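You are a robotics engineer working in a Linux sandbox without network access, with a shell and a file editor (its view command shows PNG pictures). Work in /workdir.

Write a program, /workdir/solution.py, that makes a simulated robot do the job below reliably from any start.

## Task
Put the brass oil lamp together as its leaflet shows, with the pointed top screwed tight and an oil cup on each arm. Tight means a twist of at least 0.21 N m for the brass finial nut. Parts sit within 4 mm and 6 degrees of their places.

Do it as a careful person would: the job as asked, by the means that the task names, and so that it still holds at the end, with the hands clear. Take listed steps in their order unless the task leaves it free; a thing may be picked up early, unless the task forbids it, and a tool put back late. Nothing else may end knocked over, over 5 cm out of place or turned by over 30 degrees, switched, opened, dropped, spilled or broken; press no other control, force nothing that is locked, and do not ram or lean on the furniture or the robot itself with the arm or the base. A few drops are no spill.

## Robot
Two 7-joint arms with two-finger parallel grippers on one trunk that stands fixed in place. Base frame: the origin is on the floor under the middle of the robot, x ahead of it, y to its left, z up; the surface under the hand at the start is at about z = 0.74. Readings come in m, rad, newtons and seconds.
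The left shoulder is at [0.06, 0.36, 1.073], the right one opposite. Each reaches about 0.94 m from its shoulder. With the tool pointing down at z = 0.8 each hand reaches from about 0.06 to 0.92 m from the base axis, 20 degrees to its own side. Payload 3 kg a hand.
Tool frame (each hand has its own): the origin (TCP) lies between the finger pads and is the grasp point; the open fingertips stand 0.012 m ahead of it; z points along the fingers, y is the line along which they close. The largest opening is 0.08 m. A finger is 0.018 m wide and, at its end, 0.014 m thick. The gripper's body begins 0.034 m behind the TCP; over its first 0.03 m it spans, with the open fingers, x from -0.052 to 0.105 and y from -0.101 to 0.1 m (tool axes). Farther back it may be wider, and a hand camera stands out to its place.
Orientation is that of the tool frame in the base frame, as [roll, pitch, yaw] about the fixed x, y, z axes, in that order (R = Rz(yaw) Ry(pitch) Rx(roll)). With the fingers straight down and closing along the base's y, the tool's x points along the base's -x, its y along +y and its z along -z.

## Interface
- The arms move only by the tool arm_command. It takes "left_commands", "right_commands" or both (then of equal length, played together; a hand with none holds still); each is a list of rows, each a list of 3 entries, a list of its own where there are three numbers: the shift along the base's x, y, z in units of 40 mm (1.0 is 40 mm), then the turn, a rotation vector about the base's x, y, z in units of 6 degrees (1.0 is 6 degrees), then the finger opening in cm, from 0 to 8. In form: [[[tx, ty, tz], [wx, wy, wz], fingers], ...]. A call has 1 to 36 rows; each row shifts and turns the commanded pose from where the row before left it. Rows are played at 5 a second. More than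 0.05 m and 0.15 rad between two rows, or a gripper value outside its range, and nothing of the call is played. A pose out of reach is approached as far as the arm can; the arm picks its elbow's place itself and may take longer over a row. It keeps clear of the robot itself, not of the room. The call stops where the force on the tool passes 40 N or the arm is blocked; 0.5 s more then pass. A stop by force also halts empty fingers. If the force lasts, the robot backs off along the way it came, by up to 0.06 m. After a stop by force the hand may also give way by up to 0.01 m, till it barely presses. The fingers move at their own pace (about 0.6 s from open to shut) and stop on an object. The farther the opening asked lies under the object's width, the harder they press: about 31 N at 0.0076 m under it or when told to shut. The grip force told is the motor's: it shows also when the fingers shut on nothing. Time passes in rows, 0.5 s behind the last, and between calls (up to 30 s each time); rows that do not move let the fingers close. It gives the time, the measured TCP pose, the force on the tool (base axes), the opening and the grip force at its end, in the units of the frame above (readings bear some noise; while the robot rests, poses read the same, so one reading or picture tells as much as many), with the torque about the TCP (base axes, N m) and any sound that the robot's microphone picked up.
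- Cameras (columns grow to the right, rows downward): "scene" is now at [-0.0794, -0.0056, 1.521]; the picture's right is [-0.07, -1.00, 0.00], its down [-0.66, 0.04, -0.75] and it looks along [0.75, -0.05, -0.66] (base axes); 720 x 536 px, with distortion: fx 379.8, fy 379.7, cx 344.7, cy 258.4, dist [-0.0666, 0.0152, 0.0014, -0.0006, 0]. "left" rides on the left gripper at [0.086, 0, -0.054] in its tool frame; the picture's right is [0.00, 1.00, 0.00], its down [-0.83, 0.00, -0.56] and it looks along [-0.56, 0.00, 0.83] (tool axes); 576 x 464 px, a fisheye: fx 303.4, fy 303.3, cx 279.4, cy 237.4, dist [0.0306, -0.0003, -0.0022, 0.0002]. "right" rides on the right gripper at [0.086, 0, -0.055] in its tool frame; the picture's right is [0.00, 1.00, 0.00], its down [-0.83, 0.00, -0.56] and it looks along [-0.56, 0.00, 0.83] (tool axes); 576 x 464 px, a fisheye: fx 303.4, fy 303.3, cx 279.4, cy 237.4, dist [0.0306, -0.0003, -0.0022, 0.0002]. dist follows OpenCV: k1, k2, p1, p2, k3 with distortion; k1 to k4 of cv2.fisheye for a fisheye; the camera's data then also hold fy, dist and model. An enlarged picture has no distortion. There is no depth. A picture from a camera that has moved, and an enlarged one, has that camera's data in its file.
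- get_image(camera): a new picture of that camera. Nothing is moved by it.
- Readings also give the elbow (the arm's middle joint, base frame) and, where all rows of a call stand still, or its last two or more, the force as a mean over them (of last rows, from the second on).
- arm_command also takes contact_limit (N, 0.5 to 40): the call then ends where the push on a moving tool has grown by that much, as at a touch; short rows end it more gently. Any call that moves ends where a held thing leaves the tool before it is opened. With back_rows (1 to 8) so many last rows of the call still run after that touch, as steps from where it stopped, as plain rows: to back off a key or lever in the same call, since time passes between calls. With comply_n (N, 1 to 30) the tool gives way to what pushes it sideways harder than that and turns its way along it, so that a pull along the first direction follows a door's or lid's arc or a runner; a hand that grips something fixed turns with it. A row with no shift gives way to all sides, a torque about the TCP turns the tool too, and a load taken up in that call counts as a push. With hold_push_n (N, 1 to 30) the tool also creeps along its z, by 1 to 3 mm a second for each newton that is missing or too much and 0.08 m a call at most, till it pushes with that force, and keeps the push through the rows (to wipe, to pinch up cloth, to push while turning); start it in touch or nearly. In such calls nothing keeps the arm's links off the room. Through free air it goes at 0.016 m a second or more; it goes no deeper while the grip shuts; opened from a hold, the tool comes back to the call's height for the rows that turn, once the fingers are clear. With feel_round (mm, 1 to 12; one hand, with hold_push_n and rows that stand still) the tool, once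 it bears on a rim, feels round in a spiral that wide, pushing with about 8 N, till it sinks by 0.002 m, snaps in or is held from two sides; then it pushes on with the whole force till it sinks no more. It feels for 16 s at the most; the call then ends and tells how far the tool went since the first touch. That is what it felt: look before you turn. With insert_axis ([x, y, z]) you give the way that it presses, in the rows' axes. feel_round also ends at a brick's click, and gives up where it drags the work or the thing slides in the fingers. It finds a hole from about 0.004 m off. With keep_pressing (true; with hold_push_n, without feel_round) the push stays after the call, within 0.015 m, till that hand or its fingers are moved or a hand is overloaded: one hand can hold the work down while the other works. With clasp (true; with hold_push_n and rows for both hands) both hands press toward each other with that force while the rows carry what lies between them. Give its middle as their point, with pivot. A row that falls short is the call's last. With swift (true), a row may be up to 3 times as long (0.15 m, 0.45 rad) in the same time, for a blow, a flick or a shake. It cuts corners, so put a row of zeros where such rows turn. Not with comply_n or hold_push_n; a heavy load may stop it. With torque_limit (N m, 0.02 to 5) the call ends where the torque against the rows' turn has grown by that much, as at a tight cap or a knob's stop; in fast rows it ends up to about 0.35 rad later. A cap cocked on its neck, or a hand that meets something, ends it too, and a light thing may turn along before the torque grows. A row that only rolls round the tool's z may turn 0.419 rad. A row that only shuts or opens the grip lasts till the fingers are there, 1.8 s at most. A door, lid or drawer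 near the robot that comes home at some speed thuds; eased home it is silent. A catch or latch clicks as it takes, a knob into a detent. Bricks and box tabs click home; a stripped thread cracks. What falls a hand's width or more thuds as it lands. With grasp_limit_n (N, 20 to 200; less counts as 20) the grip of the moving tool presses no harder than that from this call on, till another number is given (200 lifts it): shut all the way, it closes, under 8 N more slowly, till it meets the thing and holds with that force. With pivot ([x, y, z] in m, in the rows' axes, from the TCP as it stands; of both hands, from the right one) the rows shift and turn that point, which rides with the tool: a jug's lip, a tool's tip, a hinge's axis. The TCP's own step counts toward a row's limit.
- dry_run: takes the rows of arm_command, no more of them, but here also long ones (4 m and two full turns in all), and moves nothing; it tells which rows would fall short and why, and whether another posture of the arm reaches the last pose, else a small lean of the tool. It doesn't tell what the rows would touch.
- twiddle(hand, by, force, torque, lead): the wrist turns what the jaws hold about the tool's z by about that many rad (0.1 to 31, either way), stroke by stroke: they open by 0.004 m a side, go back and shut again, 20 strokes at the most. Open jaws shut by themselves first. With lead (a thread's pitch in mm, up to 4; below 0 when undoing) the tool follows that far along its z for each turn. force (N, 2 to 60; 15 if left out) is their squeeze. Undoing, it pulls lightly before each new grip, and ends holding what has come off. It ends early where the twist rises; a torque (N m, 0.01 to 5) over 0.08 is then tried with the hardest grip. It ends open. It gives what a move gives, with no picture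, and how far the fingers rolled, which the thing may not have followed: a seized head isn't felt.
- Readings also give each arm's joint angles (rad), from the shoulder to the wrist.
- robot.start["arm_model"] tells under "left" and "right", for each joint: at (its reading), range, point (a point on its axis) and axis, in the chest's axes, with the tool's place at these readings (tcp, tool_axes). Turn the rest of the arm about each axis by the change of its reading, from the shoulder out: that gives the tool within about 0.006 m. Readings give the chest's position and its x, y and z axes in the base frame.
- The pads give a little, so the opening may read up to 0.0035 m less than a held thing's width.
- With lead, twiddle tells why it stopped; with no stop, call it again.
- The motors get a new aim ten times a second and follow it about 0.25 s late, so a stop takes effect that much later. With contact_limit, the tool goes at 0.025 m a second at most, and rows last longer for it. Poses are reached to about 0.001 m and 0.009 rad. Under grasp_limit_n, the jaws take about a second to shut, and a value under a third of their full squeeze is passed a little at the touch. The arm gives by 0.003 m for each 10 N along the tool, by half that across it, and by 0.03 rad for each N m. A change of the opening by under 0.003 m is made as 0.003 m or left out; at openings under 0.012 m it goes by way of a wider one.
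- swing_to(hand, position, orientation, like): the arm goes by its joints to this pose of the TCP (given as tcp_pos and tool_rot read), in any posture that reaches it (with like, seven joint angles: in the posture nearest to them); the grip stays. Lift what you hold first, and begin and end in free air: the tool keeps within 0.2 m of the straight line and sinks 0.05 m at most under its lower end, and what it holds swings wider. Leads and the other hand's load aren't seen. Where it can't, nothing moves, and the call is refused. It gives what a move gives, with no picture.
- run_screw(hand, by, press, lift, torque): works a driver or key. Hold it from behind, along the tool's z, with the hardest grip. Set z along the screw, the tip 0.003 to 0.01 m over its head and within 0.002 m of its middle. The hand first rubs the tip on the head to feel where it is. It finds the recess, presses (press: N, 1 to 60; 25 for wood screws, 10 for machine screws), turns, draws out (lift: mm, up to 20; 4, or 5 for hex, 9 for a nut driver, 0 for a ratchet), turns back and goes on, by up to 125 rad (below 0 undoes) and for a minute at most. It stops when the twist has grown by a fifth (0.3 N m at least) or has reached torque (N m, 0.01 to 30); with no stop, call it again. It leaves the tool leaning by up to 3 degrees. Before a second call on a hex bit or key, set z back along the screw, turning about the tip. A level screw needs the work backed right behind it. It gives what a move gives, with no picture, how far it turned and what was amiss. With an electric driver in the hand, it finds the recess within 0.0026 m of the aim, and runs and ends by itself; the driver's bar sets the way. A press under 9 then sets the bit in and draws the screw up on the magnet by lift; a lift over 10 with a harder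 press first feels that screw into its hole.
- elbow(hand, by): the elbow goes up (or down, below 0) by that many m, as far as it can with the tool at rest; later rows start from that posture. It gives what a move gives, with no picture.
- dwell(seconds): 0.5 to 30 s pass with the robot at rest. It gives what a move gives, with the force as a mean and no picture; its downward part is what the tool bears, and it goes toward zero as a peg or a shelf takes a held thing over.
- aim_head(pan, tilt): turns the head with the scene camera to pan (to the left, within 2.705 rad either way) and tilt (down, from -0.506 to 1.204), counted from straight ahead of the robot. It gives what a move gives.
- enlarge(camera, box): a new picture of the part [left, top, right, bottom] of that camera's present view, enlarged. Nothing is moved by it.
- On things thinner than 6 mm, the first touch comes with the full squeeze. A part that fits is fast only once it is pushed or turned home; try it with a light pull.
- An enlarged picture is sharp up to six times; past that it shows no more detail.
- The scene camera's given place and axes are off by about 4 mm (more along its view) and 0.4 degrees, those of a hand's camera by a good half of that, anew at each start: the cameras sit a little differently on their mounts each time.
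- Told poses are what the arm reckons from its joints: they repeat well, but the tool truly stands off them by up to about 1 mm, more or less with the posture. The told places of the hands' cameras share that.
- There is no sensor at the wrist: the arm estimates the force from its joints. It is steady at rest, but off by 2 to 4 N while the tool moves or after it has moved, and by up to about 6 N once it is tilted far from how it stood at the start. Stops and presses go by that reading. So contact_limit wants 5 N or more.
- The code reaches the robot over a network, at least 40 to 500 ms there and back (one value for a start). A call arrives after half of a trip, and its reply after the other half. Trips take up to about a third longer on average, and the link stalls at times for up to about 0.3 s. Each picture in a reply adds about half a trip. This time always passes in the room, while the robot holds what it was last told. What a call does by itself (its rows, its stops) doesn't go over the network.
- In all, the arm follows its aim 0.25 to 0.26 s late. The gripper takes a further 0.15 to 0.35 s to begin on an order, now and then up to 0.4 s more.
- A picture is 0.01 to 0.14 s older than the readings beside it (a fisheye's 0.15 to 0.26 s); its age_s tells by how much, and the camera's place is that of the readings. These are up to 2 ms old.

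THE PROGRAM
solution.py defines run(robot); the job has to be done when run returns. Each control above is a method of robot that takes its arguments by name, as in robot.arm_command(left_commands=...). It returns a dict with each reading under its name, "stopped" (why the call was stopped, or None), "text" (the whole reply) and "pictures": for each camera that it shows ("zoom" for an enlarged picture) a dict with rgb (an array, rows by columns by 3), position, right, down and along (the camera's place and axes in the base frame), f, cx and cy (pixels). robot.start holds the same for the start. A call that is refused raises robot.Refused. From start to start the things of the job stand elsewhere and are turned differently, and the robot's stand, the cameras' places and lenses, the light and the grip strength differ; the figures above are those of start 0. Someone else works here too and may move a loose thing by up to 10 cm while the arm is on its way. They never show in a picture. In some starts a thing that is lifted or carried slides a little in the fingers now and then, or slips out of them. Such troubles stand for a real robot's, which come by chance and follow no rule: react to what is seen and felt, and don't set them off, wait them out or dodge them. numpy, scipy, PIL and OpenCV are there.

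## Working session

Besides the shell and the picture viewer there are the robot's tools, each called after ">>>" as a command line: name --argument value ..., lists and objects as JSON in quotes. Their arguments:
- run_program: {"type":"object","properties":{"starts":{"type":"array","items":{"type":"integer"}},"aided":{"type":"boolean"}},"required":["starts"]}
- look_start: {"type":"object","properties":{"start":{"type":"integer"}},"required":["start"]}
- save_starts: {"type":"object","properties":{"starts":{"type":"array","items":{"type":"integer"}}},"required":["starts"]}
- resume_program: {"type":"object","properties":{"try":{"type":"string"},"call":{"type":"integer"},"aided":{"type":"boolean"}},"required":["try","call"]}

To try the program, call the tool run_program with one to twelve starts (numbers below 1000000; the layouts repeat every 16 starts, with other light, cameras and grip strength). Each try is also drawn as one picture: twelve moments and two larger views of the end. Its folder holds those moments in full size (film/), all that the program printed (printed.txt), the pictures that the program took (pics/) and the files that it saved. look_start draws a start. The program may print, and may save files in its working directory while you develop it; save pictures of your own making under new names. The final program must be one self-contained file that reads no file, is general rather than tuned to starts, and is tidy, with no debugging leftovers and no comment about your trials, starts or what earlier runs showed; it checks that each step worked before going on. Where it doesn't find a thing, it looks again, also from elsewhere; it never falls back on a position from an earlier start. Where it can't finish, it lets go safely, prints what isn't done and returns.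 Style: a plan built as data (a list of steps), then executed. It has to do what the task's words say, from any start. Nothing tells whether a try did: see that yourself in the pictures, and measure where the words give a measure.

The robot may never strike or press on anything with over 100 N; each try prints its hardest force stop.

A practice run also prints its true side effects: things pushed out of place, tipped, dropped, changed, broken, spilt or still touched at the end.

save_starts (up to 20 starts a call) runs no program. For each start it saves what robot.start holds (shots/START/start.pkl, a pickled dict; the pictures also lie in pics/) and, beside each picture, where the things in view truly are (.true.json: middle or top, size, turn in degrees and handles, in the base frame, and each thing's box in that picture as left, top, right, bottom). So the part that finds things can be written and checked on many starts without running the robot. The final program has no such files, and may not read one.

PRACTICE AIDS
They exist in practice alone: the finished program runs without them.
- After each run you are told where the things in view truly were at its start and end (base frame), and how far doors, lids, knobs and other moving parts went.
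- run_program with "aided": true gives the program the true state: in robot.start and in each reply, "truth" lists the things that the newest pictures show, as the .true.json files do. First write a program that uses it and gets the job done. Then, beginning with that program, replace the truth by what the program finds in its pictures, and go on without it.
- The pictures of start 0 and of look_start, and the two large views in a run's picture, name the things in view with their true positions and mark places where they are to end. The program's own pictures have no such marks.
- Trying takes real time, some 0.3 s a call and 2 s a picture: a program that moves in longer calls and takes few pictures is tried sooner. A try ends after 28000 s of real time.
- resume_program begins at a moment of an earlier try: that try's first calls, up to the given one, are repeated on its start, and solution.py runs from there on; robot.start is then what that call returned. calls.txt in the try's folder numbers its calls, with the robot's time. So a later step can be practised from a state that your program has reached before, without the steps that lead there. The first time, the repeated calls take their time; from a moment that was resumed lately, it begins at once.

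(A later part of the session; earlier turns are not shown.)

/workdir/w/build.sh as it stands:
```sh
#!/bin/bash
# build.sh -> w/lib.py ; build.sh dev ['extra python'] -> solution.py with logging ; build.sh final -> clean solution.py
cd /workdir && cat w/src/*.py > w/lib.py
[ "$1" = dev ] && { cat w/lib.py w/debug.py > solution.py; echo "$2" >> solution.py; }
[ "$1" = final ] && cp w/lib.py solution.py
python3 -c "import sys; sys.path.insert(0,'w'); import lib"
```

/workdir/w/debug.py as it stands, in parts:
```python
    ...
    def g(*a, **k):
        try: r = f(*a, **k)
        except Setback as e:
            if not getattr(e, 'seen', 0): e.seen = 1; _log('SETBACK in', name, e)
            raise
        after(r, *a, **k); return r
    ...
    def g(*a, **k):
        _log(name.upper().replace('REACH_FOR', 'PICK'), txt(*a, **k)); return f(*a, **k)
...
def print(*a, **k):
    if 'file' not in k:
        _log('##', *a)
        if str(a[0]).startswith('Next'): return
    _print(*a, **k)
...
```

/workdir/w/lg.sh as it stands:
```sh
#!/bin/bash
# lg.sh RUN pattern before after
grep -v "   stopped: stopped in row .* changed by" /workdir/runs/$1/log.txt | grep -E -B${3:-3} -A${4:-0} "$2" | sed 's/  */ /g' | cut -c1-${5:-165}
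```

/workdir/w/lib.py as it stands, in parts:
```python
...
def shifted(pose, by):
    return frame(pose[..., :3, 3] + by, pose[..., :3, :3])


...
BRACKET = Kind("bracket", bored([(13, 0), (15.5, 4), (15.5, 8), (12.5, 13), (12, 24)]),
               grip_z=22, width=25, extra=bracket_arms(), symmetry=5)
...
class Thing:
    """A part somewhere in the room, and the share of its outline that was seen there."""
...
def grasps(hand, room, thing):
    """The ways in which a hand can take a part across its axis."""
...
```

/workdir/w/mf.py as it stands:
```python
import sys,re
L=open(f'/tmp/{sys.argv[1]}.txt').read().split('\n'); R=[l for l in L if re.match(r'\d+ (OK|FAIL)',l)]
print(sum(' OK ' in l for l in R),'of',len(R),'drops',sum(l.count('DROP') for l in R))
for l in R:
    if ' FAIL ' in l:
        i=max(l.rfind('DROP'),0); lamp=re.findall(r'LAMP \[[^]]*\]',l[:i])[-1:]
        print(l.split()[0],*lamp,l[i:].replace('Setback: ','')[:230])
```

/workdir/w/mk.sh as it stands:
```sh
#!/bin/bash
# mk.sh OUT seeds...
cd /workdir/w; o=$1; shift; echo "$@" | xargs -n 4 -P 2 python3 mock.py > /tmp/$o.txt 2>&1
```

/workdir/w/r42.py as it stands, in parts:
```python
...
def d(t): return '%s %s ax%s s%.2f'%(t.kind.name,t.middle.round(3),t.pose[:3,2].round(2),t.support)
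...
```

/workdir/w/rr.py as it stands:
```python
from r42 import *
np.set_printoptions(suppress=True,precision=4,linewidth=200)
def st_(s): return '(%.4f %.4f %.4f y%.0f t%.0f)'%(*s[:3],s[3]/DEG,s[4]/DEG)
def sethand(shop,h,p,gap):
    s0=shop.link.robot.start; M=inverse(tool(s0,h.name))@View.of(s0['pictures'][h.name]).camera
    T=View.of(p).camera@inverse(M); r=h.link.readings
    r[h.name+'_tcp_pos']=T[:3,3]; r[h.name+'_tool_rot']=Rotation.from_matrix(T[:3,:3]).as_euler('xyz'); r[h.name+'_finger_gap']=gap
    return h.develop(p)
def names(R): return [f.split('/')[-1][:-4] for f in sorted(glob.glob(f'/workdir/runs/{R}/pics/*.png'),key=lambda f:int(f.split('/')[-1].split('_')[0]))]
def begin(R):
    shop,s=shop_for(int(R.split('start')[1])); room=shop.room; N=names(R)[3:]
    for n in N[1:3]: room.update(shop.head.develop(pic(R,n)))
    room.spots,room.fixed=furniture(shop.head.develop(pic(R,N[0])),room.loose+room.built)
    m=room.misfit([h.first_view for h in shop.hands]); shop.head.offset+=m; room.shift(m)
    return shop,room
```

```bash
cd /workdir/w; ./lg.sh 053_start7010 "DRAW_NEARER" 6 6 | head -40; python3 - <<'E'
from rr import *
R='053_start7010'
shop,room=begin(R)
b=[t for t in room.loose if t.kind is BRACKET][0]
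print(d(b))
import copy as cp
for dx in (0,-.005,-.01,-.02,-.03):
    t=Thing(BRACKET,shifted(b.pose,dx*X))
    r=cp.copy(room); r.loose=[x for x in room.loose if x is not b]+[t]
    r2=cp.copy(r); r2.lamp=None
    print(dx,[ (st_(g.stance),round(g.cost,1)) for g in grasps(shop.hands[1],r,t)], '| bare',[ (st_(g.stance),round(g.cost,1)) for g in grasps(shop.hands[1],r2,t)])
E
```

```text
 11.4 c9 p2 misfit [ 0.001 -0.005 0. ]
 11.4 c9 p2 PICK bracket right (0.8656 -0.2581 0.7550 y335 t16.0) cost 2.8
 30.1 c10 p2 move r (0.8495 -0.2501 0.8166 y-25 t16.1) off [ 0.1 0.3 -0.9] F [-0.4 0.7 -1.2] gap 0.04 q [ 0.1 1. 0.1 1.2 -0.3 0.7 0.8]
 30.1 c11 p3 found bracket [ 0.923 -0.287] 0.69; oil cup [ 0.814 -0.365] 0.47
 37.0 c12 p3 move r (0.8544 -0.2539 0.8034 y-25 t16.1) off [-0.1 0.1 0.4] F [-1.2 0.9 0. ] gap 0.04
 40.1 c13 p3 move r (0.8661 -0.2597 0.7549 y-25 t16.1) off [-0.9 0.2 -0.1] F [0.2 0.7 1.1] gap 0.04
 40.1 c13 p3 DRAW_NEARER 
 42.0 c14 p3 shut 0.0163 37.2 [-0.6 0.5 1.3]
 43.9 c15 p3 move r (0.8469 -0.2632 0.7572 y-25 t16.2) off [ 0.7 -1. 0.4] F [ 0.8 0. -1. ] gap 0.0163
 47.7 c17 p3 move r (0.8297 -0.2550 0.8195 y-25 t15.9) off [-0.7 0.4 -0.2] F [-0.4 0.5 -1. ] gap 0.0564
 47.7 c18 p4 found bracket [ 0.903 -0.29 ] 0.71; oil cup [ 0.815 -0.364] 0.40
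 47.7 c18 p4 ## bracket True [ 0.922 -0.284 0.752] -> [array([ 0.903, -0.29 , 0.752])] true [ 0.899 -0.288 0.752 0. 65. ] dist [0.865, 0.846]
 47.7 c18 p4 PICK bracket right (0.8473 -0.2640 0.7550 y335 t16.0) cost 2.2
 50.5 c19 p4 move r (0.8314 -0.2560 0.8178 y-25 t15.8) off [0.4 0.4 0.3] F [-1.4 0.7 0.1] gap 0.0403 q [ 0.1 0.9 0. 1.4 -0.3 0.6 0.8]
 50.5 c20 p5 found bracket [ 0.904 -0.29 ] 0.70; oil cup [ 0.815 -0.363] 0.41
 63.5 c21 p5 move r (0.8349 -0.2579 0.8024 y-25 t16.3) off [-0.2 0.2 -0.6] F [0.8 0.5 2.2] gap 0.0403
 66.5 c22 p5 move r (0.8483 -0.2646 0.7554 y-25 t16.2) off [ 0.7 -0.6 0.4] F [-1.5 1.1 -0.2] gap 0.0403
 66.5 c22 p5 DRAW_NEARER 
 68.1 c23 p5 shut 0.0163 37.1 [-1.7 0.7 0.1]
 70.0 c24 p5 move r (0.8509 -0.2851 0.7568 y-25 t15.8) off [ 0.2 -0.6 -0.4] F [ 0.4 0.6 -0.8] gap 0.0163
 73.9 c26 p5 move r (0.8348 -0.2766 0.8200 y-25 t15.8) off [ 0. 0.7 -0.3] F [ 0. 0.4 -0.3] gap 0.0564
 73.9 c27 p6 found bracket [ 0.906 -0.311] 0.68; oil cup [ 0.814 -0.362] 0.42
 73.9 c27 p6 ## bracket True [ 0.903 -0.29 0.752] -> [array([ 0.906, -0.311, 0.752])] true [ 0.901 -0.309 0.752 0. 65. ] dist [0.846, 0.847]
 73.9 c27 p6 PICK drip dish left (0.7005 0.0991 0.7570 y-22 t0.0) cost 1.0
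 82.9 c28 p6 move r (0.3603 -0.5598 1.0794 y-30 t0.1) off [ 0.3 0.2 -0.6] F [ 1.4 0.6 -0.4] gap 0.0564 q [-0.4 -0.6 -0.2 2.6 -0.1 1.1 0. ]
 84.0 c29 p6 SWING_TO right [-0.5 -0.6 -0.1 2.6 -0. 1.1 -0. ]
 89.6 c30 p6 move l (0.7004 0.0998 0.8227 y-22 t0.0) off [-0.1 0.7 0.7] F [0. 0.7 0.7] gap 0.0 q [ 0.2 0.8 0.3 1.6 -0.3 0.8 0.1]
 89.6 c31 p7 found drip dish [0.748 0.082] 0.81
 92.7 c32 p7 move l (0.7059 0.1010 0.8068 y-22 t0.0) off [ 0.4 0.5 -0.2] F [0.3 1.5 0.5] gap 0.0
 96.0 c33 p7 move l (0.7060 0.1002 0.7598 y-22 t-0.0) off [ 0.5 -0.3 2.8] F [-1.1 1. 6. ] gap 0.0
 96.0 c33 p7 DRAW_NEARER 
 97.2 c34 p7 move l (0.7071 0.1002 0.7570 y-22 t-0.1) off [1.1 0. 1.2] F [-1.1 1.8 7.7] gap 0.0
 102.2 c35 p7 move l (0.7406 0.1827 0.7557 y-22 t0.1) off [-0. -1. -0.1] F [-0.5 -1.8 8.8] gap 0.0
 105.7 c37 p7 move l (0.7400 0.1844 0.8157 y-22 t-0.2) off [-0.5 1.6 -5. ] F [-0.4 1.9 0.5] gap 0.0
 105.7 c38 p8 found drip dish [0.76 0.149] 0.69; finial(z-0.3 az-161) [0.637 0.235] 0.43
 105.7 c38 p8 ## drip dish True [0.743 0.08 0.753] -> [array([0.76 , 0.149, 0.753])] true [ 0.76 0.149 0.753 0. 28. ] dist [0.738, 0.731]
 105.7 c38 p8 PICK drip dish left (0.7161 0.1635 0.7570 y-17 t0.0) cost 1.0
 109.7 c39 p8 move l (0.7157 0.1635 0.8220 y-17 t0.3) off [-0.4 0. 0. ] F [ 0.2 -0.4 -0.1] gap 0.0 q [ 0.1 0.7 0.3 1.7 -0.2 0.8 0.1]
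 109.7 c40 p9 found drip dish [0.759 0.15 ] 0.83; finial(z-0.3 az-162) [0.639 0.234] 0.70
 113.8 c41 p9 move l (0.7156 0.1639 0.8063 y-17 t-0.4) off [ 0.2 0.1 -0.7] F [ 0.4 0.4 -0.5] gap 0.0
bracket [ 0.922 -0.284  0.752] ax[0. 0. 1.] s0.82
0 [('(0.9217 -0.2845 0.7620 y11 t24)', np.float64(4.6)), ('(0.9217 -0.2845 0.7620 y155 t-32)', np.float64(7.4)), ('(0.9217 -0.2845 0.7620 y191 t-40)', np.float64(2.9)), ('(0.9217 -0.2845 0.7620 y191 t-32)', np.float64(3.4)), ('(0.9217 -0.2845 0.7620 y191 t-24)', np.float64(6.0)), ('(0.9217 -0.2845 0.7620 y335 t32)', np.float64(6.7))] | bare [('(0.9217 -0.2845 0.7620 y11 t24)', np.float64(3.8)), ('(0.9217 -0.2845 0.7620 y155 t-40)', np.float64(5.5)), ('(0.9217 -0.2845 0.7620 y155 t-32)', np.float64(5.1)), ('(0.9217 -0.2845 0.7620 y191 t-40)', np.float64(2.9)), ('(0.9217 -0.2845 0.7620 y191 t-32)', np.float64(3.4)), ('(0.9217 -0.2845 0.7620 y191 t-24)', np.float64(5.2)), ('(0.9217 -0.2845 0.7620 y335 t32)', np.float64(4.4)), ('(0.9217 -0.2845 0.7620 y335 t36)', np.float64(4.6))]
-0.005 [('(0.9167 -0.2845 0.7620 y11 t24)', np.float64(3.4)), ('(0.9167 -0.2845 0.7620 y155 t-32)', np.float64(6.9)), ('(0.9167 -0.2845 0.7620 y191 t-40)', np.float64(2.6)), ('(0.9167 -0.2845 0.7620 y191 t-32)', np.float64(3.0)), ('(0.9167 -0.2845 0.7620 y191 t-24)', np.float64(4.7)), ('(0.9167 -0.2845 0.7620 y335 t32)', np.float64(6.2))] | bare [('(0.9167 -0.2845 0.7620 y11 t24)', np.float64(3.4)), ('(0.9167 -0.2845 0.7620 y155 t-40)', np.float64(6.0)), ('(0.9167 -0.2845 0.7620 y155 t-32)', np.float64(5.1)), ('(0.9167 -0.2845 0.7620 y191 t-40)', np.float64(2.6)), ('(0.9167 -0.2845 0.7620 y191 t-32)', np.float64(3.0)), ('(0.9167 -0.2845 0.7620 y191 t-24)', np.float64(4.4)), ('(0.9167 -0.2845 0.7620 y335 t32)', np.float64(4.4)), ('(0.9167 -0.2845 0.7620 y335 t36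)', np.float64(4.9))]
-0.01 [('(0.9117 -0.2845 0.7620 y11 t24)', np.float64(2.9)), ('(0.9117 -0.2845 0.7620 y155 t-32)', np.float64(6.3)), ('(0.9117 -0.2845 0.7620 y155 t-24)', np.float64(6.2)), ('(0.9117 -0.2845 0.7620 y191 t-40)', np.float64(2.4)), ('(0.9117 -0.2845 0.7620 y191 t-32)', np.float64(2.7)), ('(0.9117 -0.2845 0.7620 y191 t-24)', np.float64(3.8)), ('(0.9117 -0.2845 0.7620 y335 t24)', np.float64(6.3)), ('(0.9117 -0.2845 0.7620 y335 t32)', np.float64(5.7))] | bare [('(0.9117 -0.2845 0.7620 y11 t24)', np.float64(2.9)), ('(0.9117 -0.2845 0.7620 y155 t-40)', np.float64(5.9)), ('(0.9117 -0.2845 0.7620 y155 t-32)', np.float64(4.9)), ('(0.9117 -0.2845 0.7620 y155 t-24)', np.float64(5.1)), ('(0.9117 -0.2845 0.7620 y191 t-40)', np.float64(2.4)), ('(0.9117 -0.2845 0.7620 y191 t-32)', np.float64(2.7)), ('(0.9117 -0.2845 0.7620 y191 t-24)', np.float64(3.8)), ('(0.9117 -0.2845 0.7620 y335 t24)', np.float64(4.2)), ('(0.9117 -0.2845 0.7620 y335 t32)', np.float64(4.2)), ('(0.9117 -0.2845 0.7620 y335 t36)', np.float64(4.7))]
-0.02 [('(0.9017 -0.2845 0.7620 y11 t16)', np.float64(5.1)), ('(0.9017 -0.2845 0.7620 y11 t24)', np.float64(2.1)), ('(0.9017 -0.2845 0.7620 y155 t-40)', np.float64(5.4)), ('(0.9017 -0.2845 0.7620 y155 t-32)', np.float64(5.1)), ('(0.9017 -0.2845 0.7620 y155 t-24)', np.float64(3.9)), ('(0.9017 -0.2845 0.7620 y191 t-40)', np.float64(2.7)), ('(0.9017 -0.2845 0.7620 y191 t-32)', np.float64(2.3)), ('(0.9017 -0.2845 0.7620 y191 t-24)', np.float64(2.9)), ('(0.9017 -0.2845 0.7620 y191 t-16)', np.float64(6.6)), ('(0.9017 -0.2845 0.7620 y335 t24)', np.float64(3.1)), ('(0.9017 -0.2845 0.7620 y335 t32)', np.float64(4.5))] | bare [('(0.9017 -0.2845 0.7620 y11 t16)', np.float64(2.7)), ('(0.9017 -0.2845 0.7620 y11 t24)', np.float64(2.1)), ('(0.9017 -0.2845 0.7620 y155 t-40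)', np.float64(5.4)), ('(0.9017 -0.2845 0.7620 y155 t-32)', np.float64(4.2)), ('(0.9017 -0.2845 0.7620 y155 t-24)', np.float64(3.9)), ('(0.9017 -0.2845 0.7620 y191 t-40)', np.float64(2.7)), ('(0.9017 -0.2845 0.7620 y191 t-32)', np.float64(2.3)), ('(0.9017 -0.2845 0.7620 y191 t-24)', np.float64(2.9)), ('(0.9017 -0.2845 0.7620 y191 t-16)', np.float64(4.9)), ('(0.9017 -0.2845 0.7620 y335 t24)', np.float64(3.1)), ('(0.9017 -0.2845 0.7620 y335 t32)', np.float64(3.5)), ('(0.9017 -0.2845 0.7620 y335 t36)', np.float64(4.2))]
-0.03 [('(0.8917 -0.2845 0.7620 y11 t16)', np.float64(2.7)), ('(0.8917 -0.2845 0.7620 y11 t24)', np.float64(1.6)), ('(0.8917 -0.2845 0.7620 y47 t16)', np.float64(5.0)), ('(0.8917 -0.2845 0.7620 y155 t-40)', np.float64(5.2)), ('(0.8917 -0.2845 0.7620 y155 t-32)', np.float64(3.9)), ('(0.8917 -0.2845 0.7620 y155 t-24)', np.float64(3.1)), ('(0.8917 -0.2845 0.7620 y155 t-16)', np.float64(6.5)), ('(0.8917 -0.2845 0.7620 y191 t-40)', np.float64(3.2)), ('(0.8917 -0.2845 0.7620 y191 t-32)', np.float64(2.4)), ('(0.8917 -0.2845 0.7620 y191 t-24)', np.float64(2.4)), ('(0.8917 -0.2845 0.7620 y191 t-16)', np.float64(4.2)), ('(0.8917 -0.2845 0.7620 y335 t24)', np.float64(2.3)), ('(0.8917 -0.2845 0.7620 y335 t32)', np.float64(3.3)), ('(0.8917 -0.2845 0.7620 y335 t36)', np.float64(5.0))] | bare [('(0.8917 -0.2845 0.7620 y11 t16)', np.float64(1.3)), ('(0.8917 -0.2845 0.7620 y11 t24)', np.float64(1.6)), ('(0.8917 -0.2845 0.7620 y47 t16)', np.float64(5.0)), ('(0.8917 -0.2845 0.7620 y155 t-40)', np.float64(5.2)), ('(0.8917 -0.2845 0.7620 y155 t-32)', np.float64(3.7)), ('(0.8917 -0.2845 0.7620 y155 t-24)', np.float64(3.1)), ('(0.8917 -0.2845 0.7620 y155 t-16)', np.float64(3.9)), ('(0.8917 -0.2845 0.7620 y191 t-40)', np.float64(3.2)), ('(0.8917 -0.2845 0.7620 y191 t-32)', np.float64(2.3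)), ('(0.8917 -0.2845 0.7620 y191 t-24)', np.float64(2.4)), ('(0.8917 -0.2845 0.7620 y191 t-16)', np.float64(3.7)), ('(0.8917 -0.2845 0.7620 y335 t16)', np.float64(2.9)), ('(0.8917 -0.2845 0.7620 y335 t24)', np.float64(2.3)), ('(0.8917 -0.2845 0.7620 y335 t32)', np.float64(3.2)), ('(0.8917 -0.2845 0.7620 y335 t36)', np.float64(4.0))]
```

```bash
cd /workdir/w; ./build.sh final; time ./mk.sh m $(seq 0 15); python3 mf.py m | cut -c1-220 | tail -40
```

```text
16 of 16 drops 0
real	7m4.247s
user	13m48.486s
sys	0m0.945s
```

```bash
cd /workdir/w; cp ../solution.py final_054.py; awk 'length>105' ../solution.py | wc -l; awk '{ if (length>m) m=length } END {print m}' ../solution.py; python3 -m pyflakes ../solution.py 2>&1 | head; grep -n "open(\|pickle\|truth" ../solution.py | grep -v "hand.open\|def open"
```

```text
0
105
python3.13: No module named pyflakes
```

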